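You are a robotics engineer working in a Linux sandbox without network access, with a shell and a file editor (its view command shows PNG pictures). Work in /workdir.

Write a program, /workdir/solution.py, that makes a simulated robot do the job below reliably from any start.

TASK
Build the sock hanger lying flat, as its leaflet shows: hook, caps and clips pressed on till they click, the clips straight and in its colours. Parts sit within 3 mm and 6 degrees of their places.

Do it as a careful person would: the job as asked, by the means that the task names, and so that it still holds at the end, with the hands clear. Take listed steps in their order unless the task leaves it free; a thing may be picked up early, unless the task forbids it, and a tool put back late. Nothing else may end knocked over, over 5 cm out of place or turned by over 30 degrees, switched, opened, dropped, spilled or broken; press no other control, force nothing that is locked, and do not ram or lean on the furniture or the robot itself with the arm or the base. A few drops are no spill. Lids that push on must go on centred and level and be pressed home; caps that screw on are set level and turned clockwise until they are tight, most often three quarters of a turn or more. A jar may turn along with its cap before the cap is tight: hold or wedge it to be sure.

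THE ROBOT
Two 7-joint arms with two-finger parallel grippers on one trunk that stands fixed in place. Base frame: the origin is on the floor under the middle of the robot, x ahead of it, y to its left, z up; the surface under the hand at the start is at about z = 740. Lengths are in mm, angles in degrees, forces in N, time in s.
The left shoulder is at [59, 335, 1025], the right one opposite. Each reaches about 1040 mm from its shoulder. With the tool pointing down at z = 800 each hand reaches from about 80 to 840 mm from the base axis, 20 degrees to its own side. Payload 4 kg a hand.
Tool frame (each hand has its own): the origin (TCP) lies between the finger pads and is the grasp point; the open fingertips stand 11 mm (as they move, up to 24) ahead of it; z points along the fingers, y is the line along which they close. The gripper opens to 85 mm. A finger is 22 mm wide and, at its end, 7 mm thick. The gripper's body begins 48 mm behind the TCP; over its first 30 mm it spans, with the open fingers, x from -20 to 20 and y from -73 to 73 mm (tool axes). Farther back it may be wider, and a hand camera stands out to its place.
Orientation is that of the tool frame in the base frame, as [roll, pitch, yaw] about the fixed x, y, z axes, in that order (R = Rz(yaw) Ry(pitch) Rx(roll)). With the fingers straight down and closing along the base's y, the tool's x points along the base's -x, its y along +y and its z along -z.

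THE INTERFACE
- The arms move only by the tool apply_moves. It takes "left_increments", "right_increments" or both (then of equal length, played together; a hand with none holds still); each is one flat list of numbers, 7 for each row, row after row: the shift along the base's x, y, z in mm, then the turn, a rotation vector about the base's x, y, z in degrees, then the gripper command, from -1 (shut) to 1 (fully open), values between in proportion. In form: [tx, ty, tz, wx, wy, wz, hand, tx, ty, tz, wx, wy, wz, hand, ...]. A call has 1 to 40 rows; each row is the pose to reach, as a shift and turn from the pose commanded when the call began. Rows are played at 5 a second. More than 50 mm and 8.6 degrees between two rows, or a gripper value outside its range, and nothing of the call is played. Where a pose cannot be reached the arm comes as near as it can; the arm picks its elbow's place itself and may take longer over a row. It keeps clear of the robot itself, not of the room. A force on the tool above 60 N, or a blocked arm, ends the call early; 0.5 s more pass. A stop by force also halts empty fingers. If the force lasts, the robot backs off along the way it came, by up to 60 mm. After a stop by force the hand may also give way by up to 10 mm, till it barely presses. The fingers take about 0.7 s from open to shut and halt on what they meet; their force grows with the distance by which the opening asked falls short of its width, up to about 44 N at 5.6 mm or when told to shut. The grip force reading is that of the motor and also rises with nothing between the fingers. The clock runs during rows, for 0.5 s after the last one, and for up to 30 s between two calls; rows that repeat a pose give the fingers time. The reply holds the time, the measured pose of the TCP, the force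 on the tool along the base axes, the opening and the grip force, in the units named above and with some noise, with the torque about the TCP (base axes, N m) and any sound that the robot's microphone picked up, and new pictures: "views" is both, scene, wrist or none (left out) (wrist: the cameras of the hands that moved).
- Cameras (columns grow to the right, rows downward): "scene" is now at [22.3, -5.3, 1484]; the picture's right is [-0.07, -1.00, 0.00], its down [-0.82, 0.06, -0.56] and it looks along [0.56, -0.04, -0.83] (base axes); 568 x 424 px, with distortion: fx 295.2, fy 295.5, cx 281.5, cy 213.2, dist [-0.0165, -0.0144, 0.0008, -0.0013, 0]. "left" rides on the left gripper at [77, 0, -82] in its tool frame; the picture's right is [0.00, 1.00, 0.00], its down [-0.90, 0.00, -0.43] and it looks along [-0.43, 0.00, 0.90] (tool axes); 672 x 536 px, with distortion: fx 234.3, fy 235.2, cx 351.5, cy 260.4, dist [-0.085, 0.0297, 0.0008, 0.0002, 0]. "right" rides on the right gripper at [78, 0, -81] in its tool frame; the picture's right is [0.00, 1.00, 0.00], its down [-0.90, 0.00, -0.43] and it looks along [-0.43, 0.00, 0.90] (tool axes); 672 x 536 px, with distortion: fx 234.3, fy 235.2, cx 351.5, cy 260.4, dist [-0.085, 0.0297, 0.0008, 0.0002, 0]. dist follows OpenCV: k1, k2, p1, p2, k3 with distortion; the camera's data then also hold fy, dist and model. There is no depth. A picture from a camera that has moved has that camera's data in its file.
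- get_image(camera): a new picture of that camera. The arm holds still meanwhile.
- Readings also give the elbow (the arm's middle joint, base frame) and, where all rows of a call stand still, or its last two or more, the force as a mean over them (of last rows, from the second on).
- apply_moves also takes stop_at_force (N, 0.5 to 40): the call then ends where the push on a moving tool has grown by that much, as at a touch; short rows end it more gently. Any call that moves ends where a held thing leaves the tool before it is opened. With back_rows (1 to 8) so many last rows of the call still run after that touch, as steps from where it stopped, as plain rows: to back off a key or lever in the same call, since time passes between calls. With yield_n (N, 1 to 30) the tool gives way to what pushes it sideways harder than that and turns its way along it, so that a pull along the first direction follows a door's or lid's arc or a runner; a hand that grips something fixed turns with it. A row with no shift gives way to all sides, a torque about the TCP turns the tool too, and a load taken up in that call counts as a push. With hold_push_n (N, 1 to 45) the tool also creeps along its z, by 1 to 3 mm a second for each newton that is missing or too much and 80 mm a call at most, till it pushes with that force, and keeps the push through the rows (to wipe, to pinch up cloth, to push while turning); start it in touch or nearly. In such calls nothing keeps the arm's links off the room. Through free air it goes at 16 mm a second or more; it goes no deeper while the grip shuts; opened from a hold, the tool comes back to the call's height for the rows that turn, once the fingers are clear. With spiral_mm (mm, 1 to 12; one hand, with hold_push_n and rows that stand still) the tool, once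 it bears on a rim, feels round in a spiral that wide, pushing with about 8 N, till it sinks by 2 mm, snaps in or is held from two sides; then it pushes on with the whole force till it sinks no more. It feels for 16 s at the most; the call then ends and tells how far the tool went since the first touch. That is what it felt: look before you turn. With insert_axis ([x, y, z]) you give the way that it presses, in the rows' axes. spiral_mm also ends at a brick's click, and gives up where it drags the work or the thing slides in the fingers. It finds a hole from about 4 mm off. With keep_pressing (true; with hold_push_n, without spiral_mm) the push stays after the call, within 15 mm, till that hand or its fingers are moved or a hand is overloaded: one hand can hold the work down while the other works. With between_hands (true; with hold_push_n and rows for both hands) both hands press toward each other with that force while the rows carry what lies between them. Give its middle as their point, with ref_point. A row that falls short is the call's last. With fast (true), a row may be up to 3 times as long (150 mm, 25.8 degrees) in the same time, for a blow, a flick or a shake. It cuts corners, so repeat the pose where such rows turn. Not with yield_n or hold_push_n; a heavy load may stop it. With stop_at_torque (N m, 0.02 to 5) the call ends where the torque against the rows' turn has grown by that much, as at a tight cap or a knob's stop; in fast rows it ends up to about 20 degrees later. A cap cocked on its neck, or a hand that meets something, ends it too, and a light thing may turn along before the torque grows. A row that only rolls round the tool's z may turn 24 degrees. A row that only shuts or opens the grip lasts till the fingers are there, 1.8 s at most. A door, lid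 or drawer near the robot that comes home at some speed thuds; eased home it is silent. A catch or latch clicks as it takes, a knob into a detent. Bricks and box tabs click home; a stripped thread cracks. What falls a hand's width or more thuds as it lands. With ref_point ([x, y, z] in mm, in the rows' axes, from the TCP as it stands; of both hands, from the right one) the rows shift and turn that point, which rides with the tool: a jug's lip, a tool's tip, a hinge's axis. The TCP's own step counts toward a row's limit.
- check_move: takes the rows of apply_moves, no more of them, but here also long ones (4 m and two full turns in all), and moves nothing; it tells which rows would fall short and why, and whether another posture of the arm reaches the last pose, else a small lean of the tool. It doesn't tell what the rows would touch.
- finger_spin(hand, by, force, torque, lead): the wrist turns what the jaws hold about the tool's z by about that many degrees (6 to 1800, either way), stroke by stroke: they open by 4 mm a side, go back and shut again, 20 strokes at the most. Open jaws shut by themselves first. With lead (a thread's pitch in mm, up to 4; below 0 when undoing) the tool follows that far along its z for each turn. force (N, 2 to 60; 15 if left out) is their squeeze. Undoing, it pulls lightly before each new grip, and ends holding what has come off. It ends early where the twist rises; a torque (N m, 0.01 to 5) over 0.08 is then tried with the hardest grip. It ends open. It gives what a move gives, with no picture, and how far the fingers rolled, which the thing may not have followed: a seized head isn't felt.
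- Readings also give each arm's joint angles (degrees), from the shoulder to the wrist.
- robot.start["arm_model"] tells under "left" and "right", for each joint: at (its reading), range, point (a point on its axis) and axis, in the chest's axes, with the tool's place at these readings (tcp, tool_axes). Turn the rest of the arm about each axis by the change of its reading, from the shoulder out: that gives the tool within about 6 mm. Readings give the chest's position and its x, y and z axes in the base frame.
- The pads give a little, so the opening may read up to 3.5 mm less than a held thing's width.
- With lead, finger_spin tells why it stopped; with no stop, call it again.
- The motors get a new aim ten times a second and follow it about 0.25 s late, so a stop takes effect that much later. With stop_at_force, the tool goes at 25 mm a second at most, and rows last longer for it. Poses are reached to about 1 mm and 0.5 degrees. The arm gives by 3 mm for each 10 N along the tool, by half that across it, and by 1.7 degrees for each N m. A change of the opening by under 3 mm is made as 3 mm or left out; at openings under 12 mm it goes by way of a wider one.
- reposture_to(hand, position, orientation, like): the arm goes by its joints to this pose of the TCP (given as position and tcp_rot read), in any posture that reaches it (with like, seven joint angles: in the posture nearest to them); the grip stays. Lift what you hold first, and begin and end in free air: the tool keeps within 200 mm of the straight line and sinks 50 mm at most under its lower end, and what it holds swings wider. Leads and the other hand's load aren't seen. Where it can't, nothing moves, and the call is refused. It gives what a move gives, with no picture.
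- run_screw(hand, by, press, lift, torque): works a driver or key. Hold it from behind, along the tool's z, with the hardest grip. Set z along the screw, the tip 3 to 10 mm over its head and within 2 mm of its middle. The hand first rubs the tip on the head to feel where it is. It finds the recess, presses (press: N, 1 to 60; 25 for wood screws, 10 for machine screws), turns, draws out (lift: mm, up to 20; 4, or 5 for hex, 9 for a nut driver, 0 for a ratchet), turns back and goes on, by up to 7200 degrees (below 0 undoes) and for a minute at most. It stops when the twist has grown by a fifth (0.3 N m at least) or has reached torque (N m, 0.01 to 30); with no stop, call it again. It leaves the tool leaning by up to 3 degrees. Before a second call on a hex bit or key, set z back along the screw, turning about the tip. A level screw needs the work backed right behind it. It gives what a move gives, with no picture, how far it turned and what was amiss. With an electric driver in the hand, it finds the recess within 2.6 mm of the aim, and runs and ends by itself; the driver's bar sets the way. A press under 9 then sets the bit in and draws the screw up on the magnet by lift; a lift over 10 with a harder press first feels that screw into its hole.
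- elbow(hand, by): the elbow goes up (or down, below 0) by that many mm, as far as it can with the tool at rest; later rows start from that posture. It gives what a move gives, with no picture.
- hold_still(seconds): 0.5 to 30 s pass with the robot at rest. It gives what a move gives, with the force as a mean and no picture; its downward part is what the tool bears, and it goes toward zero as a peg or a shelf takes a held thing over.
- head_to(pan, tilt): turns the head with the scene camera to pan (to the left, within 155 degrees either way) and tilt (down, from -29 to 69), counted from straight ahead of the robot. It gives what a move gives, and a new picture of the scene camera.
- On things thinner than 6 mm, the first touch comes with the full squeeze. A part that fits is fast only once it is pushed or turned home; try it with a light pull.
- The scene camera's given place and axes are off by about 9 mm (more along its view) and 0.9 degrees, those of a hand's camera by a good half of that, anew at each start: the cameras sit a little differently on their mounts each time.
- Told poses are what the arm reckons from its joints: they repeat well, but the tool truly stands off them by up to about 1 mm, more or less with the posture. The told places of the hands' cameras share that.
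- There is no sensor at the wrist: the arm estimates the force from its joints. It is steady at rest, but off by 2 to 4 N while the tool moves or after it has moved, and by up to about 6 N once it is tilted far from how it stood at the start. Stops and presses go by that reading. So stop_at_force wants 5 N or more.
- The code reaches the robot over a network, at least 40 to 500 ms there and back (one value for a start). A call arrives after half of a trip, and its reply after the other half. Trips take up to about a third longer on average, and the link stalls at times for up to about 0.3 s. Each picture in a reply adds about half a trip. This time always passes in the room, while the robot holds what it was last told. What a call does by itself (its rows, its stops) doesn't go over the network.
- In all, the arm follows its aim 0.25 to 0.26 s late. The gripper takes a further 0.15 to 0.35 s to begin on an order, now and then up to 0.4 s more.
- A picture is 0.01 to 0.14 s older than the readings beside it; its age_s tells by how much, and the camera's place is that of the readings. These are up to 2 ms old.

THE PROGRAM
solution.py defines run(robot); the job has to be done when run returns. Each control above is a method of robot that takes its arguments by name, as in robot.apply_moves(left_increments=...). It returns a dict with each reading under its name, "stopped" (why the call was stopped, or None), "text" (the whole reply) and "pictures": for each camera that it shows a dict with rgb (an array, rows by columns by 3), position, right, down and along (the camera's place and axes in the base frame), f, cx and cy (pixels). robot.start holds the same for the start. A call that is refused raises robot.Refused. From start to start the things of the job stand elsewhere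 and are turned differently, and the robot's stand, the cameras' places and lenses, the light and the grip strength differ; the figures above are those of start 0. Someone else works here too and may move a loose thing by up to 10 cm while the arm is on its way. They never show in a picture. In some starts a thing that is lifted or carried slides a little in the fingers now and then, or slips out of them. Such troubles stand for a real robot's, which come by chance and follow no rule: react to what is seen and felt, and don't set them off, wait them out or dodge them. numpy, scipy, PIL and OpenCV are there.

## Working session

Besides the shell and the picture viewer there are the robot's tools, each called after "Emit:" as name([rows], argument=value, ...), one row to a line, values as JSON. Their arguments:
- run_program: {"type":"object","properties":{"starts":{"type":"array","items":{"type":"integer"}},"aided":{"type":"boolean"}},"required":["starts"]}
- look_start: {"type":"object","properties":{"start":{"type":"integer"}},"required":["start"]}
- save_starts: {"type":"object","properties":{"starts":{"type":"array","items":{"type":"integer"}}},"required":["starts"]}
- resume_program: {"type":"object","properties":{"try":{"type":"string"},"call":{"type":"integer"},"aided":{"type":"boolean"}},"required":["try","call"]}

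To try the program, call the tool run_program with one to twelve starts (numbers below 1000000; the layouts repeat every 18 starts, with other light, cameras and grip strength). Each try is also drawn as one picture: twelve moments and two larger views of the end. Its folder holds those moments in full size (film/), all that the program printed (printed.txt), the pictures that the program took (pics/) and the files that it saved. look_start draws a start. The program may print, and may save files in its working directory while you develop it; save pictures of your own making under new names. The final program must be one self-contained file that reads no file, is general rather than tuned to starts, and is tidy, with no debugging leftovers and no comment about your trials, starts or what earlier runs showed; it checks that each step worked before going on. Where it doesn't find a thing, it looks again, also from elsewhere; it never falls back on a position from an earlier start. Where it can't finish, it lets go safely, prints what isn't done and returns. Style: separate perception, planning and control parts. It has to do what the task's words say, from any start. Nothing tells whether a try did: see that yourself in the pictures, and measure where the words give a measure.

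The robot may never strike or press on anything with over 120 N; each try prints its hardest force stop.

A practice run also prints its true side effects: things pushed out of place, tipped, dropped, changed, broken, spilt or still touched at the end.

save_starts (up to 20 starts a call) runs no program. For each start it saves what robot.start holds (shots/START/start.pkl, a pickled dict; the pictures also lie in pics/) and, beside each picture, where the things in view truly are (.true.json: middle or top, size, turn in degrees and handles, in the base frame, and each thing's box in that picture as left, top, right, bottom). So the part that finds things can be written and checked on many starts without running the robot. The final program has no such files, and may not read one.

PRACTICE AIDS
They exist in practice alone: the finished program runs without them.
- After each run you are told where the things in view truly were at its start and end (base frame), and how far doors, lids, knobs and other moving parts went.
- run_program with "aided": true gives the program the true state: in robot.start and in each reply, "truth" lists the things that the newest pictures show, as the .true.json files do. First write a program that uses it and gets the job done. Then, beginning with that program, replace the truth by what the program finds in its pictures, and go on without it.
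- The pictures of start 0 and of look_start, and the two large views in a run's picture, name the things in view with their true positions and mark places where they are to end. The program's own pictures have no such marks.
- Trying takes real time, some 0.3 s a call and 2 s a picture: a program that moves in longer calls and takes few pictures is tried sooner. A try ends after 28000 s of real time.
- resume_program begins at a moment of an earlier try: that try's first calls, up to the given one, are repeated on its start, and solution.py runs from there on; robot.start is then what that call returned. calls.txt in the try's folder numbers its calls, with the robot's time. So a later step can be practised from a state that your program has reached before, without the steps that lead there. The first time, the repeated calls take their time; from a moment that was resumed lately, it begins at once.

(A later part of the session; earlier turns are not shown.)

```bash
cd /workdir && cat src/00_head.py src/10_parts.py src/20_view.py
```

```text
"""Builds the sock hanger that the leaflet shows, with the two hand cameras as the only eyes.

Lengths are in mm, angles in degrees, forces in N. A pose is a 4 x 4 matrix.
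"""
import itertools
from contextlib import suppress
from dataclasses import dataclass, field, replace
from functools import cached_property, lru_cache

import cv2
import numpy as np
from scipy.spatial import ConvexHull, cKDTree
from scipy.spatial.transform import Rotation


# ======================================================================================
# Geometry
# ======================================================================================

SIDES = ('left', 'right')
UP = np.array([0.0, 0.0, 1.0])


def shift(x=0.0, y=0.0, z=0.0):
    pose = np.eye(4)
    pose[:3, 3] = x, y, z
    return pose


def turn(x=0.0, y=0.0, z=0.0):
    """The pose that turns by a rotation vector."""
    pose = np.eye(4)
    pose[:3, :3] = cv2.Rodrigues(np.radians([x, y, z]).astype(float))[0]
    return pose


def rotation_vector(pose):
    return Rotation.from_matrix(pose[:3, :3]).as_rotvec(degrees=True)


def inverse(pose):
    return np.linalg.inv(pose)


def apply(pose, points):
    return np.asarray(points, float) @ pose[:3, :3].T + pose[:3, 3]


def place_of(pose):
    return pose[:3, 3].copy()


def at_height(pose, z):
    return shift(z=z - pose[2, 3]) @ pose


def turned_about(pose, point, vector):
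    return shift(*point) @ turn(*vector) @ shift(*-np.asarray(point)) @ pose


def halfway(first, second):
    middle = (place_of(first) + place_of(second)) / 2
    return turned_about(shift(*middle - place_of(first)) @ first, middle, rotation_vector(second @ inverse(first)) / 2)


def heading(pose):
    """The turn of a pose about the vertical, whatever its tilt."""
    return np.degrees(np.arctan2(pose[1, 0] - pose[0, 1], pose[0, 0] + pose[1, 1]))


def slope(pose):
    """How far a pose's z leans from the vertical."""
    return np.degrees(np.arccos(np.clip(pose[2, 2], -1.0, 1.0)))


def wrap(angle):
    return (angle + 180.0) % 360.0 - 180.0


def distance(a, b):
    """The level distance between two poses."""
    return float(np.hypot(*(a[:2, 3] - b[:2, 3])))


DOWN = turn(x=180)


def tool_axes(yaw=0.0, pitch=0.0, roll=0.0):
    """Fingers down, the camera toward yaw; pitch leans the fingertips toward the camera's side."""
    return turn(z=yaw) @ turn(y=-pitch) @ turn(x=roll) @ DOWN


class Trouble(Exception):
    """A step did not go as planned."""


# ======================================================================================
# The kit. A part's x points toward the hook's end of the finished hanger, its z up from
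# its underside. A shape is a list of convex solids, each given by its corners.
# ======================================================================================

def prism(outline, bottom, top):
    return [np.array([[x, y, z] for z in {bottom, top} for x, y in outline], float)]


def box(x0, x1, y0, y1, bottom, top):
    return prism(list(itertools.product((x0, x1), (y0, y1))), bottom, top)


def arc(x, y, radius, angles):
    return [(x + radius * np.cos(a), y + radius * np.sin(a)) for a in np.radians(angles)]


def disc(x, y, radius, bottom, top):
    return prism(arc(x, y, radius, np.arange(0, 360, 15)), bottom, top)


def ring(x, y, inner, outer, bottom, top, first=0.0, last=360.0):
    angles = np.linspace(first, last, 19)
    return [prism(arc(x, y, inner, pair) + arc(x, y, outer, pair), bottom, top)[0]
            for pair in zip(angles, angles[1:])]


def beam(start, end, width, bottom, top):
    """A straight strip in short lengths, so that it can bend with the lens."""
    start, end = np.array(start, float), np.array(end, float)
    length = np.linalg.norm(end - start)
    across = np.array([start[1] - end[1], end[0] - start[0]]) * width / 2 / length
    stations = np.linspace(start, end, int(length // 25) + 2)
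    return [prism([a - across, a + across, b - across, b + across], bottom, top)[0]
            for a, b in zip(stations, stations[1:])]


def mirrored(shape):
    return shape + [solid * [1, -1, 1] for solid in shape]


RAIL_WIDTH, RAIL_HEIGHT = 18.0, 10.0
CLIP_PINS = np.linspace(115, -115, 6)  # along a rail, from left to right
END_PINS = (150.0, -150.0)
SHORT_PIN_TOP, END_PIN_TOP = 18.0, 23.0
APEX = 48.0
RAIL_SPACING = 96.0
FRAME_ON_BOARD = 30.0  # ahead of the board's middle: there the whole hanger lies on the board
CAP_SEAT = 15.0
CLIP_COLOURS = ('red', 'yellow', 'blue')


def rail(bottom):
    return beam((0, -160), (0, 160), RAIL_WIDTH, bottom, RAIL_HEIGHT)


def triangle(bottom):
    struts = mirrored(beam((2.4, 148), (48.15, 8), 11.65, bottom, RAIL_HEIGHT))
    return rail(bottom) + struts + disc(APEX, 0, 12, bottom, RAIL_HEIGHT)


RAIL_PINS = ([disc(0, y, 3, RAIL_HEIGHT, SHORT_PIN_TOP)[0] for y in CLIP_PINS]
             + [disc(0, y, 3, RAIL_HEIGHT, END_PIN_TOP)[0] for y in END_PINS])
BARE_PIN = disc(0, 0, 3, -0.5, END_PIN_TOP - CAP_SEAT)  # what a link leaves free, in the axes of the cap's seat
FACES = {'frame': triangle(RAIL_HEIGHT), 'bar': rail(RAIL_HEIGHT) + disc(9, 0, 9, RAIL_HEIGHT, RAIL_HEIGHT)}
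FACE_SEEMS_LOWER = 0.85  # than it is, since its lit edges are rounded
SHAPES = {
    'frame': triangle(0) + RAIL_PINS + disc(APEX, 0, 3, RAIL_HEIGHT, SHORT_PIN_TOP),
    'bar': rail(0) + disc(9, 0, 9, 0, RAIL_HEIGHT) + RAIL_PINS,
    'hook': (ring(0, 0, 3.4, 7.5, 10, 14) + box(5, 15, -4, 4, 10, 14) + box(14.5, 33, -6, 6, 0, 14)
             + ring(52, 0, 17.7, 25.8, 0, 14, -180, 100)),
    'link': (ring(48, 0, 3.4, 9, 0, 4.5) + ring(-48, 0, 3.4, 9, 0, 4.5) + beam((-43, 0), (43, 0), 12, 0, 4.5)
             + box(-24, 24, -6, 6, 4.5, 13)),
    'clip': (ring(0, 0, 3.4, 7.5, 10, 14) + box(-44, -5, -2.2, 2.2, 10, 14)
             + prism([(-75, -5.3), (-75, 5.3), (-60.5, -7.9), (-60.5, 7.9), (-44, -7.2), (-44, 7.2)], 0, 14)
             + mirrored(prism([(-44, 2.2), (-44, 7.2), (-13, 5.4), (-13, 9.3)], 0, 14))),
    'cap': [np.vstack(disc(0, 0, 8, 0, 9.8) + disc(0, 0, 6.2, 11.5, 11.5) + disc(0, 0, 3, 12, 12))],
}
HULLS = {kind: (corners := np.vstack(shape))[ConvexHull(corners).vertices] for kind, shape in SHAPES.items()}
MIDDLES = {'frame': (10, 0, 5), 'bar': (0, 0, 5), 'hook': (44, 0, 7), 'link': (0, 0, 5),
           'clip': (-42, 0, 7), 'cap': (0, 0, 6)}
RESTS = {  # the turns after which a part lies still; the first is the right way up
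    'frame': [turn()],
    'bar': [turn(), turn(y=90), turn(y=-90), turn(y=41) @ turn(x=180)],
    'hook': [turn(), turn(x=180), turn(x=90) @ turn(z=20.5), turn(x=-90) @ turn(z=-20.5)],
    'link': [turn(), turn(x=111), turn(x=180)],
    'clip': [turn(), turn(x=90), turn(x=-90), turn(x=180)],
    'cap': [turn(), turn(y=90), turn(y=180)],
}


def cloud(shape, step=1.5):
    """Points along the edges and across the faces of a shape."""
    points = []
    for solid in shape:
        for a, b in itertools.combinations(solid, 2):
            points.append(np.linspace(a, b, int(np.linalg.norm(b - a) / step) + 2))
    points = np.vstack(points)
    return points[np.unique(np.round(points / step), axis=0, return_index=True)[1]]


CLOUDS = {kind: cloud(shape) for kind, shape in SHAPES.items()}


def lying(kind, rest, x, y, yaw, level):
    """The pose of a part that lies on a level surface with its middle over x, y."""
    pose = turn(z=yaw) @ RESTS[kind][rest] @ shift(*-np.array(MIDDLES[kind], float))
    return shift(x, y, level - apply(pose, HULLS[kind])[:, 2].min()) @ pose


@dataclass(eq=False)
class Part:
    kind: str
    colour: str
    pose: np.ndarray
    rest: int = 0  # which of RESTS it lies in
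    score: float = 0.0  # how well it matched the picture
    handled: int = 0  # how often it was taken up
    failures: int = 0  # how often something went wrong with it
    misses: int = 0  # how often the fingers failed to take it as it lies now
    tried: tuple = ()  # the tool's poses in which they failed
    nudges: int = 0  # how often it was slid along to make room for them
    slot: 'Slot' = None  # the one on whose pin it sits
    presses: int = 0  # how often the fingertips came to press it home there
    doubted: bool = False  # it may not lie as it seems to, so it is laid down afresh before it is mounted

    @property
    def middle(self):
        return apply(self.pose, MIDDLES[self.kind])

    @property
    def lean(self):
        """Its pose without the turn of its rest."""
        return self.pose @ inverse(RESTS[self.kind][self.rest])

    @property
    def yaw(self):
        return heading(self.lean)

    @property
    def hemmed_in(self):
        """Whether the fingers have shown that they don't get at it as it lies."""
        return self.misses >= 2

    @property
    def name(self):
        return f'{self.colour} {self.kind}'


@dataclass(eq=False)
class Slot:
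    """A part's place in the finished hanger."""
    kind: str
    colour: str
    base: str  # what it sits on
    seat: np.ndarray  # its pose in the axes of that
    name: str
    filled: bool = False
    askew: float = 0.0  # by how much its hook or clip was seen to have swung about the pin
    turns: int = 0  # how often its part was turned straight


def building_steps(frame_colours, bar_colours):
    """The leaflet's steps in their order, each as the slots that it fills."""
    ends = list(zip(SIDES, END_PINS))
    return [
        [Slot('frame', 'white', 'board', shift(FRAME_ON_BOARD), 'the frame')],
        [Slot('hook', 'teal', 'frame', shift(APEX), 'the hook')],
        [Slot('bar', 'teal', 'frame', shift(-RAIL_SPACING), 'the bar')],
        [Slot('link', 'grey', 'frame', shift(-RAIL_SPACING / 2, y, RAIL_HEIGHT), f'the {side} link')
         for side, y in ends],
        [Slot('cap', 'black', base, shift(0, y, CAP_SEAT), f"the {base}'s {side} cap")
         for base in ('frame', 'bar') for side, y in ends],
        *([Slot('clip', colour, base, shift(0, y), f"the {base}'s clip {number}")
           for number, (colour, y) in enumerate(zip(colours, CLIP_PINS), 1)]
          for base, colours in (('frame', frame_colours), ('bar', bar_colours)))]


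BOARD_DEPTH, BOARD_WIDTH, BOARD_THICKNESS = 340.0, 880.0, 9.0
BOARD = [box(x, x + 34, y, y + 40, 0, 0)[0] for x in np.arange(-170, 170, 34) for y in np.arange(-440, 440, 40)]
TABLE_HEIGHT, TABLE_WIDTH = 740.0, 1240.0
LEAFLET_WIDTH, LEAFLET_HEIGHT, LEAFLET_LEAN = 420.0, 297.0, 30.0
FULL_OPENING = 85.0


def finger_reach(width):
    """How far the fingertips stand ahead of the grasp point."""
    return 24 - 57 + np.sqrt(57 ** 2 - (width / 2 - 6) ** 2)


def hand_shape(width):
    """The gripper as its own camera sees it."""
    half, tip = width / 2, finger_reach(width)
    finger = (box(-11, 11, half, half + 7.5, tip - 38, tip)
              + [np.array([[x, y, z] for x in (-12, 12)
                           for y, z in ((half + 2, tip - 18), (half + 9, tip - 18), (half + 2, tip - 45),
                                        (half + 30, tip - 45), (half + 30, tip - 56))])]
              + [np.array([[x, y, z] for x in (-20, 20)
                           for y, z in ((half, tip - 41), (half + 32, tip - 48), (6, -85), (75, -85))])])
    return mirrored(finger) + box(-20, 20, -40, 40, -85, -47)


# ======================================================================================
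# Perception: pictures, colours and outlines
# ======================================================================================

WOOD_TINT = np.array([0.20, 0.0, -0.35])  # log of the board's red and blue over its green
CONTRASTS = {  # the mix of red, green and blue in which a colour stands out from its surroundings
    'red': (1.0, -1.2, 0.0), 'yellow': (0.0, 0.75, -1.0), 'blue': (-0.8, 0.0, 1.0), 'teal': (-1.0, 1.0, 0.0),
    'white': (0.0, 0.0, 0.7), 'black': (-0.4, -0.5, 0.0), 'lit teal': (-1.0, 1.0, 0.0)}
FACE_COLOURS = {'frame': 'white', 'bar': 'lit teal'}
HUES = CLIP_COLOURS + ('teal', 'wood')  # these show in the shade too


def ramp(value, middle, width):
    return np.clip((value - middle) / width + 0.5, 0, 1)


def sample(image, pixels):
    pixels = np.asarray(pixels, np.float32)
    return cv2.remap(image, pixels[..., 0], pixels[..., 1], cv2.INTER_LINEAR, borderMode=cv2.BORDER_REPLICATE)


def grown(mask, by):
    kernel = cv2.getStructuringElement(cv2.MORPH_ELLIPSE, (2 * abs(by) + 1,) * 2)
    return (cv2.dilate if by > 0 else cv2.erode)(mask.astype(np.uint8), kernel) > 0


@dataclass
class Camera:
    """What is learnt about a hand's camera: how it really sits, and its colour cast."""
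    mount: np.ndarray = field(default_factory=lambda: np.eye(4))
    cast: np.ndarray = field(default_factory=lambda: np.zeros(3))
    calibrated: bool = False


@lru_cache(maxsize=2)
def notes_on(view, calibrated, cast):
    """The images worked out from a view. They take much memory, so only those of the last views are kept."""
    return {}


class View:
    """A hand camera's picture, with the lens and the hand that took it."""

    def __init__(self, picture, camera, tool, width):
        self.rgb, self.camera, self.tool, self.width = np.asarray(picture['rgb']), camera, tool, width
        axes = np.array([picture['right'], picture['down'], picture['along']], float).T
        self.told = shift(*picture['position'])
        self.told[:3, :3] = Rotation.from_matrix(axes).as_matrix()
        self.lens = np.array([[picture['f'], 0, picture['cx']],
                              [0, picture.get('fy', picture['f']), picture['cy']], [0, 0, 1]], float)
        self.distortion = np.array(picture.get('dist', np.zeros(5)), float)

    @property
    def pose(self):
        return self.told @ self.camera.mount

    def project(self, local):
        """The pixels of points given in the camera's own axes."""
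        x, y = np.moveaxis(local[..., :2] / np.maximum(local[..., 2:], 1.0), -1, 0)
        k1, k2, p1, p2, k3 = self.distortion
        square = np.minimum(x * x + y * y, 4.0)
        radial = 1 + square * (k1 + square * (k2 + square * k3))
        bent = np.stack([x * radial + 2 * p1 * x * y + p2 * (square + 2 * x * x),
                         y * radial + 2 * p2 * x * y + p1 * (square + 2 * y * y)], -1)
        return np.clip(bent * np.diag(self.lens)[:2] + self.lens[:2, 2], -3000, 3000)

    def pixels(self, points):
        return self.project(apply(inverse(self.pose), points))

    def rays(self, pixels):
        plane = cv2.undistortPointsIter(np.array(pixels, float).reshape(-1, 1, 2), self.lens, self.distortion,
                                        None, None, (3, 12, 1e-6)).reshape(-1, 2)
        return np.c_[plane, np.ones(len(plane))]

    def on_level(self, pixels, z):
        """The points at height z that are seen at these pixels."""
        rays = self.rays(pixels) @ self.pose[:3, :3].T
        return self.pose[:3, 3] + rays * (z - self.pose[2, 3]) / np.minimum(rays[:, 2:], -0.05)

    def draw(self, shape, local, zoom=1):
        """A shape's mask at a pose in the camera's axes, and its top left pixel; zoomed masks are cropped."""
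        points, ends = apply(local, np.vstack(shape)), np.cumsum([len(solid) for solid in shape])
        corners, size = self.project(points), np.array(self.rgb.shape[1::-1])
        low = np.clip(np.floor(corners.min(0)) - 2, -4, size) if zoom > 1 else np.zeros(2)
        high = np.clip(np.ceil(corners.max(0)) + 3, low + 1, size + 4) if zoom > 1 else size
        mask = np.zeros((zoom * (high - low)).astype(int)[::-1], np.uint8)
        corners = np.round((corners - low) * zoom * 16).astype(np.int32)
        for first, last, depth in zip([0, *ends], ends, np.minimum.reduceat(points[:, 2], [0, *ends[:-1]])):
            if depth > 5:
                cv2.fillConvexPoly(mask, cv2.convexHull(corners[first:last]), 1, cv2.LINE_8, 4)
        return mask, low

    def mask(self, shape, pose):
        return self.draw(shape, inverse(self.pose) @ pose)[0] > 0

    def silhouette(self, parts, margin=4):
        solids = [apply(part.pose, solid) for part in parts for solid in SHAPES[part.kind]]
        return grown(self.mask(solids, np.eye(4)), margin) if solids else np.zeros(self.rgb.shape[:2], bool)

    def share(self, part):
        """How much of a part is in free view."""
        return float(sample(self.clear, self.pixels(apply(part.pose, CLOUDS[part.kind][None, ::7]))).mean())

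    def outline(self, shape, local):
        """Points on a shape's outline: their pixels, outward normals and places on the shape."""
        zoom, span = 4, 6
        mask, corner = self.draw(shape, local, zoom)
        loops = [loop[:, 0] / zoom + corner for loop in cv2.findContours(mask, cv2.RETR_LIST, cv2.CHAIN_APPROX_NONE)[0]
                 if len(loop) > 5 * span]
        if not loops:
            return np.zeros((0, 2)), np.zeros((0, 2)), np.zeros((0, 3))
        pixels = np.vstack([(sum(np.roll(loop, i, 0) for i in range(-2, 3)) / 5)[::span] for loop in loops])
        along = np.vstack([(np.roll(loop, -span, 0) - np.roll(loop, span, 0))[::span] for loop in loops])
        normals = along[:, ::-1] * [-1, 1] / (np.linalg.norm(along, axis=1)[:, None] + 1e-9)
        corners = apply(local, np.vstack(shape))
        depths = corners[cKDTree(self.project(corners)).query(pixels)[1], 2:]
        return pixels, normals, apply(inverse(local), self.rays(pixels) * depths)

    def remembered(self, name, compute):
        notes = notes_on(self, self.camera.calibrated, self.camera.cast.tobytes())
        if name not in notes:
            notes[name] = compute()
        return notes[name]

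    @property
    def clear(self):
        """The pixels that the hand doesn't hide."""
        def compute():
            clear = ~grown(self.mask(hand_shape(self.width), self.tool), 1 if self.camera.calibrated else 24)
            clear[[0, 1, -2, -1]] = clear[:, [0, 1, -2, -1]] = False
            return clear.astype(np.uint8)
        return self.remembered('clear', compute)

    @property
    def logs(self):
        """The log of red, green and blue, without the camera's cast."""
        return self.remembered('logs', lambda: np.log(cv2.GaussianBlur(self.rgb.astype(np.float32), (0, 0), 0.7) + 8)
                               - self.camera.cast.astype(np.float32))

    def matte(self, colour):
        """How surely each pixel has a colour, from 0 to 1."""
        def compute():
            light = self.logs[..., 1]
            red, blue = self.logs[..., 0] - light, self.logs[..., 2] - light
            if colour == 'white':
                small = cv2.resize(light * 40, None, fx=0.25, fy=0.25, interpolation=cv2.INTER_AREA).astype(np.uint8)
                light = light - cv2.resize(cv2.medianBlur(small, 21), light.shape[::-1]) / np.float32(40)
            return {
                'red': lambda: ramp(red + 0.5 * blue, 0.22, 0.2),
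                'yellow': lambda: np.minimum(ramp(-blue - 1.7 * red, 0.15, 0.14), ramp(red - 0.5 * blue, 0.25, 0.08)),
                'blue': lambda: ramp(blue, 0.05, 0.12),
                'teal': lambda: np.minimum(ramp(-red - 0.5 * blue, 0.2, 0.16), ramp(0.02, blue, 0.06)),
                'wood': lambda: np.minimum(ramp(-blue, 0.235, 0.08), ramp(0.32, red, 0.04)),
                'neutral': lambda: np.minimum(ramp(0.21, np.abs(blue), 0.08), ramp(0.2, np.abs(red), 0.08)),
                'white': lambda: np.minimum(self.matte('neutral'), ramp(light, 0.1, 0.1)),
                'grey': lambda: np.maximum(0, 1 - self.matte('wood') - self.matte('coloured')),
                'coloured': lambda: sum(self.matte(colour) for colour in CLIP_COLOURS + ('teal',)),
            }[colour]().astype(np.float32)
        return self.remembered(colour, compute)

    def contrast(self, colour):
        def compute():
            light = cv2.GaussianBlur(self.rgb[..., 1].astype(np.float32), (0, 0), 15) + 20
            return np.exp(self.logs) @ np.float32(CONTRASTS[colour]) / light
        return self.remembered(colour + ' contrast', compute)

    def edges(self, colour, pixels, normals, reach):
        """How far out along each normal the edge of a thing of this colour lies, and how plain it is."""
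        steps = np.arange(-2 * reach - 4, 2 * reach + 5) / 2
        lines = pixels[:, None] + normals[:, None] * steps[:, None]
        if colour == 'grey':
            profile, grey = sample(self.logs, lines), sample(self.matte('grey'), lines)
            drop = np.where(grey.min(1, keepdims=True) < 0.3, grey[:, :-4] - grey[:, 4:],
                            np.linalg.norm(profile[:, :-4] - profile[:, 4:], axis=2) * 2)
        else:
            profile = sample(self.matte(colour) if reach > 2 and colour in HUES else self.contrast(colour), lines)
            drop = (profile[:, :-4] - profile[:, 4:] + profile[:, 1:-3] - profile[:, 3:-1]) * 1.5
        steps, rows = steps[2:-2], np.arange(len(pixels))
        best = np.argmax((drop * np.exp(-0.5 * (steps / reach) ** 2))[:, 1:-1], axis=1) + 1
        for _ in range(2):
            best = np.clip(best + np.argmax([drop[rows, best + i] for i in (-1, 0, 1)], 0) - 1, 1, len(steps) - 2)
        before, peak, after = (drop[rows, best + i] for i in (-1, 0, 1))
        offsets = steps[best] + np.clip((before - after) / np.minimum(before - 2 * peak + after, -1e-6), -1, 1) / 4
        return offsets, ramp(peak, 0.16, 0.2)

    def shows(self, pixels, normals, hidden=None):
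        """Which outline points have a free view to both sides."""
        clear = self.clear if hidden is None else self.clear * ~hidden
        return sample(clear, pixels[:, None] + normals[:, None] * np.array([-1.5, 2.5])[:, None]).min(1) > 0


def align(targets, local_pose, spread, reaches):
    """Finds the parameters at which a thing's outline lies on the edges in the pictures.

    Each target is a view, a shape, its colour and the pixels that hide it. local_pose(parameters, view) is the
    thing's pose in that camera's axes, spread tells how far from zero each parameter may be, and reaches how many
    pixels each pass searches. Also returns the share of the outline that was found.
    """
    count = len(spread)
    spread = np.append(spread, 0.15)  # the last parameter is by how many pixels blur swells the shape
    parameters, found = np.zeros(count + 1), 0.0
    for reach in reaches:
        slopes, offsets, weights = [], [], []
        for view, shape, colour, hidden in targets:
            local = local_pose(parameters[:count], view)
            pixels, normals, points = view.outline(shape, local)
            shown = view.shows(pixels, normals, hidden) if len(pixels) else np.zeros(0, bool)
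            if shown.sum() < 8:
                continue
            pixels, normals, points = pixels[shown], normals[shown], points[shown]
            offset, weight = view.edges(colour, pixels + parameters[count] * normals, normals, reach)
            base = view.project(apply(local, points))
            moved = [view.project(apply(local_pose(parameters[:count] + step, view), points)) - base
                     for step in np.eye(count) * 0.05]
            slopes.append(np.c_[(np.array(moved) * normals).sum(2).T / 0.05, np.ones(len(points))])
            offsets.append(offset)
            weights.append(weight)
        if not slopes:
            return parameters[:count], 0.0
        slopes, offsets, weights = np.vstack(slopes), np.hstack(offsets), np.hstack(weights)
        step = np.zeros(count + 1)
        for scale in np.array([1.0, 0.5, 0.3, 0.25, 0.25]) * reach:
            trust = weights / (1 + ((offsets - slopes @ step) / scale) ** 2)
            step = np.linalg.solve(slopes.T @ (slopes * trust[:, None]) + np.diag(spread ** -2.0),
                                   slopes.T @ (trust * offsets) - parameters / spread ** 2)
        parameters = parameters + step
        found = float(np.mean(weights * np.exp(-0.5 * (offsets - slopes @ step) ** 2)))
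    return parameters[:count], found


def fit(targets, pose, pivot, spread, reaches):
    """Shifts and turns a pose onto the pictures. The six spreads are along and about the pivot's axes."""
    free = np.flatnonzero(spread)

    def posed(parameters):
        motion = np.zeros(6)
        motion[free] = parameters
        return pivot @ shift(*motion[:3]) @ turn(*motion[3:]) @ inverse(pivot) @ pose

    parameters, found = align(targets, lambda parameters, view: inverse(view.pose) @ posed(parameters),
                              np.array(spread)[free], reaches)
    return posed(parameters), found


def calibrate(views, frame):
    """Finds how a camera really sits on its hand from its views of the frame, and with that the frame's pose."""
    camera, first = views[0].camera, views[0].camera.mount

    def posed(parameters):
        return (first @ shift(*parameters[:3]) @ turn(*parameters[3:6]),
                frame @ shift(*parameters[6:9]) @ turn(z=parameters[9]))

    def local_pose(parameters, view):
        mount, pose = posed(parameters)
        return inverse(view.told @ mount) @ pose

    parameters, found = align([(view, FACES['frame'], 'white', None) for view in views], local_pose,
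                              [8, 8, 8, 1, 1, 1, 20, 20, 8, 5], [20, 14, 10, 6, 4, 2, 2])
    camera.mount, frame = posed(parameters)
    return frame, found
```

```bash
cd /workdir && cat src/24_layout.py src/26_find.py
```

```text
# ======================================================================================
# Perception: the board, the frame and the leaflet
# ======================================================================================

class TopView:
    """A level grid onto which pictures are laid, to be searched for shapes."""

    def __init__(self, centre, half_size, step):
        self.step = step
        axes = [c + step * np.arange(-(half // step), half // step + 1) for c, half in zip(centre[:2], half_size)]
        self.points = np.stack(np.meshgrid(*axes, [centre[2]], indexing='ij'), -1)[:, :, 0]

    def lay(self, view, image):
        """The image on the grid, and where the view is free."""
        pixels = view.pixels(self.points)
        return sample(image, pixels), sample(view.clear, pixels) > 0

    def mosaic(self, views, colour):
        """From -1 where the views agree that the colour is absent to 1 where it is there."""
        laid = [self.lay(view, 2 * view.matte(colour) - 1) for view in views]
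        return np.float32(sum(image * seen for image, seen in laid) / np.maximum(sum(seen for _, seen in laid), 1))

    def stencil(self, shape, pose, margin):
        """A shape's footprint around the middle of a square with a margin."""
        solids = [apply(pose, solid)[:, 1::-1] / self.step for solid in shape]
        half = int(np.linalg.norm(np.vstack(solids), axis=1).max() + margin / self.step) + 1
        mask = np.zeros((8 * half + 4,) * 2, np.uint8)
        for solid in solids:
            cv2.fillConvexPoly(mask, cv2.convexHull(np.round((solid + half) * 4 + 1.5).astype(np.int32)), 1)
        return cv2.resize(np.float32(mask), None, fx=0.25, fy=0.25, interpolation=cv2.INTER_AREA)

    def search(self, evidence, shape, pose, yaws, rim):
        """The x, y and yaw at which the shape is most plainly filled and its rim empty, and how plainly."""
        inside = self.stencil(shape, pose, rim)
        outside = grown(inside > 0.5, round(rim / self.step)) * (1 - inside)
        template = np.float32(inside / inside.sum() - outside / outside.sum()) / 2
        best = (-1.0,)
        for yaw in yaws:
            scores = cv2.filter2D(evidence, -1, rotated(template, yaw), borderType=cv2.BORDER_CONSTANT)
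            index = np.unravel_index(np.argmax(scores), scores.shape)
            best = max(best, (float(scores[index]), *self.points[index][:2], yaw))
        return best[1:], best[0]


def rotated(template, yaw):
    middle = (len(template) - 1) / 2
    return cv2.warpAffine(template, cv2.getRotationMatrix2D((middle, middle), float(yaw), 1), template.shape[:2])


def level_fit(views, shape, colour, pose, reaches):
    return fit([(view, shape, colour, None) for view in views], pose, pose, [20, 20, 0, 0, 0, 5], reaches)


def find_board(views):
    """The middle of the wooden board's top, or None."""
    level = TABLE_HEIGHT + BOARD_THICKNESS
    grid = TopView((600, 0, level), (400, 760), 8)
    (x, y, yaw), score = grid.search(grid.mosaic(views, 'wood'), BOARD, np.eye(4), np.arange(-15, 16, 3), 32)
    return level_fit(views, BOARD, 'wood', shift(x, y, level) @ turn(z=yaw), [14, 8, 4])[0] if score > 0.4 else None


def find_rim(views, board):
    """How much of the table lies before the board: it ends where the picture darkens along its whole width."""
    back, across = np.meshgrid(np.arange(4.0, 120.0), np.arange(-480, 480, 8.0), indexing='ij')
    points = apply(board, np.stack([-BOARD_DEPTH / 2 - back, across, 0 * back - BOARD_THICKNESS], -1))
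    steps = []
    for view in views:
        pixels = view.pixels(points)
        logs, seen = sample(view.logs, pixels), sample(view.clear, pixels) > 0
        steps.append(np.where(seen[:-4] & seen[4:], np.tanh(5 * (logs[:-4] - logs[4:])[..., 2]), 0))
    return float(back[2 + np.argmax(np.hstack(steps).sum(1)), 0])


def measure_cast(view, board):
    """A camera's colour cast, from its view of the board."""
    logs, seen = TopView(place_of(board), (140, 400), 6).lay(view, view.logs)
    return view.camera.cast + np.median(logs[seen] - logs[seen][:, 1:2], axis=0) - WOOD_TINT


def find_rail(views, board, kind, colour, yaws=range(0, 360, 4)):
    """The pose of the frame or the bar as it lies the right way up on the board, or None."""
    grid = TopView(place_of(board) + RAIL_HEIGHT * UP, (180, 440), 3)
    best = (0.3, None)
    for view in views:
        (x, y, yaw), score = grid.search(grid.mosaic([view], colour), FACES[kind], np.eye(4), yaws, 9)
        if score > best[0]:
            guess = shift(x, y, board[2, 3]) @ turn(z=yaw)
            best = score, level_fit([view], FACES[kind], FACE_COLOURS[kind], guess, [8, 4, 2])[0]
    return best[1]


def on_leaflet(across, up):
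    """Points of the paper in the leaflet's axes: across runs to the reader's right from the middle."""
    across, up = np.broadcast_arrays(across, up)
    lean = np.radians(LEAFLET_LEAN)
    return np.stack([up * np.sin(lean), -across, up * np.cos(lean)], -1)


PAPER = [on_leaflet([x, x, x + 30, x + 30], [y, y + 33, y, y + 33])
         for x in np.arange(-LEAFLET_WIDTH / 2, LEAFLET_WIDTH / 2, 30) for y in np.arange(0, LEAFLET_HEIGHT, 33)]
LEAFLET_STAND = [tile * [1, 1.04, height] for tile in PAPER for height in (0, 0.33, 0.66, 1)]


def find_leaflet(view, board):
    """The middle of the leaflet's lower edge, where the bright paper meets the table, or None."""
    half, along, up = LEAFLET_WIDTH / 2, np.linspace(-190, 190, 16), np.linspace(15, 120, 8)
    inner = np.vstack([on_leaflet(along, 5), on_leaflet(half - 7, up), on_leaflet(7 - half, up)])
    outer = np.vstack([on_leaflet(along, -7), on_leaflet(half + 7, up), on_leaflet(-7 - half, up)])
    light = cv2.GaussianBlur(view.logs[..., 1], (0, 0), 1.5)
    offsets = TopView((BOARD_DEPTH / 2 + 105, 0, -BOARD_THICKNESS), (80, 240), 5).points.reshape(-1, 1, 3)
    best = (0.4, None)
    for yaw in np.arange(-24, 24.1, 1.5):
        pixels = [view.pixels(apply(board, offsets + apply(turn(z=yaw), points))) for points in (inner, outer)]
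        seen = sample(view.clear, pixels[0]) * sample(view.clear, pixels[1])
        scores = (seen * np.tanh(4 * (sample(light, pixels[0]) - sample(light, pixels[1])))).mean(1)
        if scores.max() > best[0]:
            best = scores.max(), board @ shift(*offsets[np.argmax(scores), 0]) @ turn(z=yaw)
    if best[1] is None:
        return None
    return level_fit([view], PAPER, 'white', best[1], [8, 4, 3])[0]


PLAN_MIDDLE, PLAN_ROWS, PLAN_SCALE = 102.0, (41.5, 17.5), 0.2374  # the leaflet's drawing "from above"


def read_colours(view, leaflet):
    """The colours of the frame's and the bar's clips from left to right, or None."""
    step, reach = 0.5, 14.0
    across, up = np.meshgrid(PLAN_MIDDLE + np.arange(-55, 55, step), np.arange(-8, 66, step))
    pixels = view.pixels(apply(leaflet, on_leaflet(across, up)))
    logs = sample(view.logs, pixels)
    logs = (logs - np.median(logs, axis=(0, 1))) * sample(view.clear, pixels)[..., None]
    strokes = cv2.blur(logs, (int(2.5 / step), int(9 / step)))
    tints = np.stack([strokes[..., 0] - strokes[..., 1], strokes[..., 2] - strokes[..., 1]], -1)
    rows = np.round((np.repeat(PLAN_ROWS, 6) - up[0, 0]) / step).astype(int)
    columns = np.round((PLAN_MIDDLE - PLAN_SCALE * np.tile(CLIP_PINS, 2) - across[0, 0]) / step).astype(int)
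    dark, gap = -strokes[..., 1], round(PLAN_SCALE * CLIP_PINS[2] / step)
    shifts = itertools.product(range(-int(8 / step), int(8 / step)), range(-int(reach / step), int(reach / step)))
    down, right = max(shifts, key=lambda s: np.sum(
        2 * dark[rows + s[0], columns + s[1]] - dark[rows + s[0], columns + s[1] + gap]
        - dark[rows + s[0], columns + s[1] - gap] + 4 * np.linalg.norm(tints[rows + s[0], columns + s[1]], axis=1)))
    matches = tints[rows + down, columns + right] @ np.array([[1.0, 0.0], [0.1, -1.0], [-0.6, 0.8]]).T
    ranked = np.sort(matches, axis=1)
    if (ranked[:, 2] - ranked[:, 1]).min() < 0.06:
        return None
    colours = [CLIP_COLOURS[i] for i in np.argmax(matches, axis=1)]
    return colours[:6], colours[6:]


# ======================================================================================
# Perception: the parts
# ======================================================================================

ROOM_ROUND_WORK = 14.0  # that the fingers need
PATCH_HEIGHT = 6.0  # above the board, at which a patch of colour is first taken to lie


class Relief:
    """The height of the table, the board and some parts, on a 1 mm grid."""
    CORNER, SIZE = np.array([100, -900]), (1000, 1800)

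    def __init__(self, board, rim, parts=()):
        self.board, self.rim = board, rim
        self.heights = np.full(self.SIZE, board[2, 3] - BOARD_THICKNESS, np.float32)
        solids = [apply(board, box(-BOARD_DEPTH / 2, BOARD_DEPTH / 2, -BOARD_WIDTH / 2, BOARD_WIDTH / 2, 0, 0)[0])]
        solids += [apply(part.pose, solid) for part in parts for solid in SHAPES[part.kind]]
        for solid in sorted(solids, key=lambda solid: solid[:, 2].max()):
            corners = np.round((solid[:, :2] - self.CORNER)[:, ::-1] * 16).astype(np.int32)
            cv2.fillConvexPoly(self.heights, cv2.convexHull(corners), float(solid[:, 2].max()), cv2.LINE_8, 4)

    def look_up(self, grid, points):
        index = np.clip(np.round(points[..., :2] - self.CORNER).astype(int), 0, np.array(self.SIZE) - 1)
        return grid[index[..., 0], index[..., 1]]

    def at(self, points):
        return self.look_up(self.heights, points)

    @cached_property
    def footing(self):
        return cv2.erode(self.heights, np.ones((3, 3)))

    @cached_property
    def spaces(self):
        level = self.board[2, 3]
        bare = (np.abs(self.heights - level) < 0.01) | (np.abs(self.heights - level + BOARD_THICKNESS) < 0.01)
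        return cv2.distanceTransform(np.uint8(bare), cv2.DIST_L2, 3)

    def space(self, points):
        """The level distance to the nearest part."""
        return self.look_up(self.spaces, points)

    def crowds(self, part):
        return self.space(apply(part.pose, CLOUDS[part.kind][::5])).min() < ROOM_ROUND_WORK

    def beyond_board(self, points):
        """How far points lie outside the board's edge: below zero if they are over the board."""
        x, y, _ = np.moveaxis(np.abs(apply(inverse(self.board), points)), -1, 0)
        return np.maximum(x - BOARD_DEPTH / 2, y - BOARD_WIDTH / 2)

    def bears(self, part):
        """Whether a part lies wholly over the board."""
        return self.beyond_board(apply(part.pose, HULLS[part.kind])).max() < 0

    def on_table(self, points):
        x, y, _ = np.moveaxis(apply(inverse(self.board), points), -1, 0)
        return (-self.rim < x + BOARD_DEPTH / 2) & (x < BOARD_DEPTH / 2 + 200) & (abs(y) < TABLE_WIDTH / 2 - 25)

    def settle(self, kind, rest, x, y, yaw):
        """The pose in which a part comes to lie lowest with its middle over x, y."""
        pose = lying(kind, rest, x, y, yaw, 0.0)
        middle, points = apply(pose, MIDDLES[kind]), apply(pose, CLOUDS[kind])
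        under = self.look_up(self.footing, middle + 0.9 * (points - middle))  # what barely overlaps an edge slips off
        if np.ptp(under) == 0:
            return shift(z=under[0]) @ pose
        slopes = np.linspace(-0.45, 0.45, 31)
        slopes = np.array(list(itertools.product(slopes, slopes)), np.float32)
        bearing = points[:, 2] < points[:, 2].min() + 11
        arms = np.float32(apply(turn(z=-yaw), points - middle)[bearing, :2])
        depths = np.float32(under - points[:, 2])[bearing]
        lifts = np.hstack([(depths - some @ arms.T).max(1) for some in np.array_split(slopes, 31)])
        best = np.argmin(lifts + np.linalg.norm(slopes, axis=1))
        tilt = apply(turn(z=yaw), np.degrees(np.arctan([slopes[best, 1], -slopes[best, 0], 0])))
        return shift(z=lifts[best]) @ turned_about(pose, middle, tilt)


def telling(view, relief, colour, hidden):
    """The pixels at which a colour would show. Grey does so only against the board."""
    clear = (view.clear > 0) & ~hidden
    if colour == 'grey':
        clear &= view.remembered('board', lambda: grown(view.mask(BOARD, relief.board), -3))
    return clear


def refit(view, relief, part, reaches, hidden):
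    """The part as it lies according to this view, scored by its outline and its colour."""
    colour, pose, found = part.colour, part.pose, 0.0
    for reach in reaches:
        pivot = shift(*apply(pose, MIDDLES[part.kind]))
        spin = 0 if part.kind == 'cap' and part.rest != 1 else 15
        pose, found = fit([(view, SHAPES[part.kind], colour, hidden)], pose, pivot, [8, 8, 0, 0, 0, spin], [reach])
        if reach > 2:
            part = replace(part, pose=pose)
            pose = relief.settle(part.kind, part.rest, *part.middle[:2], part.yaw)
    inside = view.mask(SHAPES[part.kind], pose)
    if (inside & (view.clear > 0) & ~hidden).sum() < 0.3 * inside.sum() + 10:
        return replace(part, pose=pose, score=0.0)
    if colour == 'black':
        return replace(part, pose=pose, score=found)
    clear = telling(view, relief, colour, hidden)
    filled, spilt = (view.matte(colour)[area & clear] for area in (inside, grown(inside, 6) & ~inside))
    return replace(part, pose=pose, score=(found + (filled.sum() + 16) / (len(filled) + 20)) / 2
                   - spilt.sum() / (len(spilt) + 20))


def best_fit(view, relief, guesses, hidden):
    """The one of several guesses at a part that matches the view best."""
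    guesses = sorted((refit(view, relief, guess, [8, 5], hidden) for guess in guesses), key=lambda part: -part.score)
    guesses = [refit(view, relief, guess, [3, 2, 2], hidden) for guess in guesses[:4]]
    return max(guesses, key=lambda part: part.score + (0.04 if part.rest == 0 else 0))


def patches(mask, least):
    """The pixels of each patch in a mask."""
    count, labels, stats, _ = cv2.connectedComponentsWithStats(mask.astype(np.uint8))
    return [np.argwhere(labels == i)[:, ::-1] for i in range(1, count) if stats[i, cv2.CC_STAT_AREA] >= least]


def seems_upside_down(view, upright, flipped, hidden):
    """Whether a part that was fitted both ways up really lies upside down."""
    def light(part, x, y, z=0.0):
        return sample(view.logs.max(2), view.pixels(apply(part.pose, np.stack(np.broadcast_arrays(x, y, z), -1))))

    if flipped.kind == 'cap':  # its hole is darker than its rim
        points = np.outer([2.2, 3.0, 5.0, 6.0], np.exp(1j * np.radians(np.arange(0, 360, 15))))
        circles = light(flipped, points.real, points.imag)
        return np.median(circles[2:].mean(0) - circles[:2].min(0)) > 0.45
    if flipped.kind == 'clip':  # its stem lies in the shade of its wings
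        along = np.linspace(-38, -29, 7)
        stem, *wings = light(flipped, along, np.outer([0, 1, -1], np.interp(along, (-44, -13), (4.7, 7.35)))).mean(1)
        return min(wings) - stem > 0.25
    if flipped.kind == 'bar':  # where its pins should stand, it looks as it does between them
        x, y, _ = TopView((0, 0, 0), (3.6, 4), 1.2).points.reshape(-1, 3).T
        at, *beside = (light(upright, x, y + CLIP_PINS[:, None] + aside, RAIL_HEIGHT + 1) for aside in (0, 14, -14))
        return np.median((at - np.mean(beside, 0)).std(1)) < 0.035
    target = view, SHAPES['link'], 'grey', hidden  # a link's eyes are then raised, so they seem farther apart
    pose = fit([target], flipped.pose, shift(*flipped.middle), [3, 3, 10, 0, 0, 3], [5, 5, 3, 2])[0]
    return pose[2, 3] > flipped.pose[2, 3] - 1


def which_way_up(view, relief, part, hidden):
    """Settles whether a part that isn't on its side is upright or upside down, which its outline hardly tells."""
    last = len(RESTS[part.kind]) - 1
    if part.kind == 'hook' or 0 < part.rest < last:
        return part

    def fitted(rest):
        guess = replace(part, pose=relief.settle(part.kind, rest, *part.middle[:2], part.yaw), rest=rest)
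        return part if rest == part.rest else refit(view, relief, guess, [5, 3, 2], hidden)

    upright, flipped = fitted(0), fitted(last)
    return flipped if seems_upside_down(view, upright, flipped, hidden) else upright


def straight_places(kind, evidence, grid):
    """For each rest, the x, y and yaw at which a straight part fills a patch best, either way round."""
    yaws = np.arange(0, 360, 3 if kind == 'bar' else 8)
    axis = grid.search(evidence, SHAPES[kind], lying(kind, 0, 0, 0, 0, 0), yaws, 8)[0][2]
    for rest in range(len(RESTS[kind])):
        flat = lying(kind, rest, 0, 0, 0, 0)
        for yaw in (axis,) if kind == 'link' and rest != 1 else (axis, axis + 180):
            yield rest, grid.search(evidence, SHAPES[kind], flat, yaw + yaws[:5] - yaws[2], 8)[0]


def hook_places(view, evidence, grid):
    """For each rest, the x, y and yaw at which the hook fills a patch best. On its edge it seems to lean away."""
    sight, slant = grid.points.mean((0, 1)) - place_of(view.pose), np.eye(4)
    slant[:2, 2] = -sight[:2] / sight[2]
    for rest in range(len(RESTS['hook'])):
        poses = {yaw: slant @ lying('hook', rest, 0, 0, yaw, -PATCH_HEIGHT) for yaw in range(0, 360, 8)}
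        found = {yaw: grid.search(evidence, SHAPES['hook'], pose, [0], 8) for yaw, pose in poses.items()}
        best = max(found, key=lambda yaw: found[yaw][1])
        yield rest, (*found[best][0][:2], best)


def match_patch(view, relief, kind, colour, evidence, grid, hidden):
    """The part that best explains a patch of colour."""
    places = hook_places(view, evidence, grid) if kind == 'hook' else straight_places(kind, evidence, grid)
    guesses = [Part(kind, colour, relief.settle(kind, rest, *place), rest) for rest, place in places]
    return which_way_up(view, relief, best_fit(view, relief, guesses, hidden), hidden)


def find_by_colour(view, relief, colour, wanted, hidden):
    """The clips, the hook and the bar, or the links on the board, at the places that are wanted."""
    level, parts = relief.board[2, 3] + PATCH_HEIGHT, []
    clear = telling(view, relief, colour, hidden)
    mask = (view.matte(colour) > 0.5) & clear
    queue = patches(grown(grown(mask, 1), -1), 60)
    while queue:
        pixels = queue.pop()
        points = view.on_level(pixels[::3], level)
        centre, sides, _ = cv2.minAreaRect(np.float32(points[:, :2]))
        centre, length = np.r_[centre, level], max(sides)
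        if not 45 < length < 420 or not relief.on_table(centre) or not wanted(points).any():
            continue
        kind = {'teal': 'bar' if length > 150 else 'hook', 'grey': 'link'}.get(colour, 'clip')
        image = -np.float32(clear)
        image[pixels[:, 1], pixels[:, 0]] = 1
        grid = TopView(centre, [length / 2 + 25] * 2, 4 if kind == 'bar' else 2)
        part = match_patch(view, relief, kind, colour, np.multiply(*grid.lay(view, image)), grid, hidden)
        if part.score > (0.55 if kind == 'link' else 0.35):
            parts.append(part)
            queue += patches((image > 0) & ~grown(view.mask(SHAPES[kind], part.pose), 3), max(60, len(pixels) // 4))
    return parts


def edge_field(image):
    """The doubled direction of the edges as complex numbers, whose length nears 1 for plain edges."""
    slopes = [cv2.Sobel(image, cv2.CV_32F, *order, scale=0.125) for order in ((0, 1), (1, 0))]
    doubled = ((slopes[0] + 1j * slopes[1]) ** 2).sum(2)
    return doubled / (np.abs(doubled) + 0.025 ** 2)


def roundness(edges, step, radii):
    """How well the edges around each point follow circles of these radii."""
    half = int(max(radii) / step) + 2
    offsets = step * (np.arange(-half, half + 1)[:, None] + 1j * np.arange(-half, half + 1))
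    kernel = sum(np.exp(-0.5 * ((np.abs(offsets) - radius) / step) ** 2) / radius for radius in radii)
    kernel = kernel * np.exp(2j * np.angle(offsets)) * (offsets != 0) / kernel.sum()
    return sum(cv2.filter2D(np.float32(part(edges)), -1, np.float32(part(kernel))) for part in (np.real, np.imag))


def plain_edges(view, relief, hidden):
    """A grid under the camera, and on it the edges that no coloured part accounts for."""
    camera = place_of(view.pose)
    height = camera[2] - relief.board[2, 3]
    grid = TopView(camera - (height - 2) * UP, [1.1 * height + 60] * 2, max(1.0, height / 240))
    logs, seen = grid.lay(view, view.logs)
    seen &= grid.lay(view, np.uint8(grown(view.matte('coloured') > 0.5, 4) | hidden))[0] == 0
    seen &= grown(relief.on_table(grid.points - 11 * UP), -4)
    seen &= np.abs(relief.beyond_board(grid.points)) > 2 + grid.step
    return grid, edge_field(logs) * seen


def find_links(view, relief, wanted, hidden):
    """The grey links. They hardly differ from the table, so there they are found by the run of their edges."""
    links = [link for link in find_by_colour(view, relief, 'grey', wanted, hidden) if relief.bears(link)]
    hidden = hidden | view.silhouette(links)
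    grid, edges = plain_edges(view, relief, hidden)
    layers = np.dstack([edges.real, edges.imag, roundness(edges, grid.step, (3.4, 9)),
                        grid.lay(view, view.matte('wood'))[0]]).astype(np.float32)

    def ahead(image, along, across=0.0):
        return np.roll(image, (round(along / grid.step), round(across / grid.step)), (0, 1))

    best, best_yaw = np.zeros(edges.shape, np.float32), np.zeros(edges.shape)
    for yaw in range(0, 180, 3):
        real, imaginary, eyes, wood = cv2.split(rotated(layers, -yaw))
        lines = -np.cos(np.radians(2 * yaw)) * real - np.sin(np.radians(2 * yaw)) * imaginary
        lines = cv2.dilate(cv2.blur(np.float32(lines), (1, int(90 / grid.step))), np.ones((1, 3)))
        lines -= 0.8 * np.maximum(np.maximum(ahead(lines, 100), ahead(lines, -100)), 0)
        eyes = cv2.dilate(eyes, np.ones((3, 3)))
        scores = (np.minimum(ahead(lines, 0, 6), ahead(lines, 0, -6)) + np.minimum(ahead(eyes, 48), ahead(eyes, -48))
                  - cv2.blur(wood, (3, int(90 / grid.step))))
        scores = rotated(scores, yaw)
        best_yaw[scores > best] = yaw
        best = np.maximum(best, scores)
    best *= wanted(grid.points) & relief.on_table(grid.points)
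    while best.max() > 0.65 and len(links) < 2:
        index = np.unravel_index(np.argmax(best), best.shape)
        guess = Part('link', 'grey', relief.settle('link', 0, *grid.points[index][:2], best_yaw[index]))
        link = best_fit(view, relief, [guess], hidden)
        links += [] if relief.bears(link) else [link]
        best[np.linalg.norm(grid.points - grid.points[index], axis=2) < 45] = 0
    return links


def find_caps(view, relief, wanted, hidden):
    """The black caps, as dark spots of their size."""
    grid, edges = plain_edges(view, relief, hidden)
    light = grid.lay(view, view.logs[..., 0])[0]
    size = int(25 / grid.step) | 1
    closed = cv2.morphologyEx(cv2.GaussianBlur(light, (0, 0), 1), cv2.MORPH_CLOSE, np.ones((size, size)))
    dark = cv2.GaussianBlur(closed - light, (0, 0), 4 / grid.step)
    scores = np.minimum(dark, 0.6) + cv2.GaussianBlur(roundness(edges, grid.step, (7.5, 9, 10.5)), (0, 0), 1)
    scores *= wanted(grid.points) & relief.on_table(grid.points)
    caps = []
    for _ in range(6):
        if scores.max() < 0.8:
            break
        index = np.unravel_index(np.argmax(scores), scores.shape)
        x, y, _ = view.on_level(view.pixels(grid.points[index]), relief.at(grid.points[index]) + 6)[0]
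        guesses = [Part('cap', 'black', lying('cap', rest, x, y, yaw, relief.at(np.array([x, y]))), rest)
                   for rest, yaw in [(0, 0), (2, 0)] + [(1, yaw) for yaw in range(0, 360, 30)]]
        cap = which_way_up(view, relief, best_fit(view, relief, guesses, hidden), hidden)
        if cap.score > 0.65 and view.matte('coloured')[view.mask(SHAPES['cap'], cap.pose)].mean() < 0.15:
            caps.append(cap)
        scores[np.linalg.norm(grid.points - grid.points[index], axis=2) < 16] = 0
    return caps


def is_capped(view, seat):
    """Whether something dark covers the white or teal pin at a cap's seat."""
    pin = view.pixels(apply(seat, [[[x, y, 7] for x in (-3, 0, 3) for y in (-3, 0, 3)]]))
    around = view.pixels(apply(seat, disc(0, 0, 30, -CAP_SEAT, -CAP_SEAT)))
    light = sample(view.logs[..., 1], pin) - np.median(sample(view.logs[..., 1], around))
    return light.max() < 0.15 and np.median(light) < -0.18 and sample(view.matte('teal'), pin).max() < 0.5


def is_still_there(view, part):
    """Whether a view from close by shows a part about where it was last seen."""
    target = view, FACES['frame'] if part.kind == 'frame' else SHAPES[part.kind], part.colour, None
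    pose, found = fit([target], part.pose, shift(*part.middle), [2, 2, 0, 0, 0, 2], [8, 5, 3])
    return found > 0.3 and np.linalg.norm(replace(part, pose=pose).middle - part.middle) < 6


def find_held(view, part):
    """A part as it really lies between the fingers, given how it should."""
    pivot = view.tool @ shift(z=finger_reach(view.width) - 4)
    target, best = (view, SHAPES[part.kind], part.colour, None), None
    spread = [3, 0.5, 1, 0, 0, 0] if part.kind == 'cap' else [3, 0.5, 1, 0.5, 3, 2]
    for slid in (0, -6, 6):
        start = pivot @ shift(slid) @ inverse(pivot) @ part.pose
        pose, found = fit([target], start, pivot, spread, [8, 5, 3, 2, 2])
        if best is None or found > best.score + 0.1:
            best = replace(part, pose=pose, score=found)
        if best.score > 0.7:
            break
    return best
```

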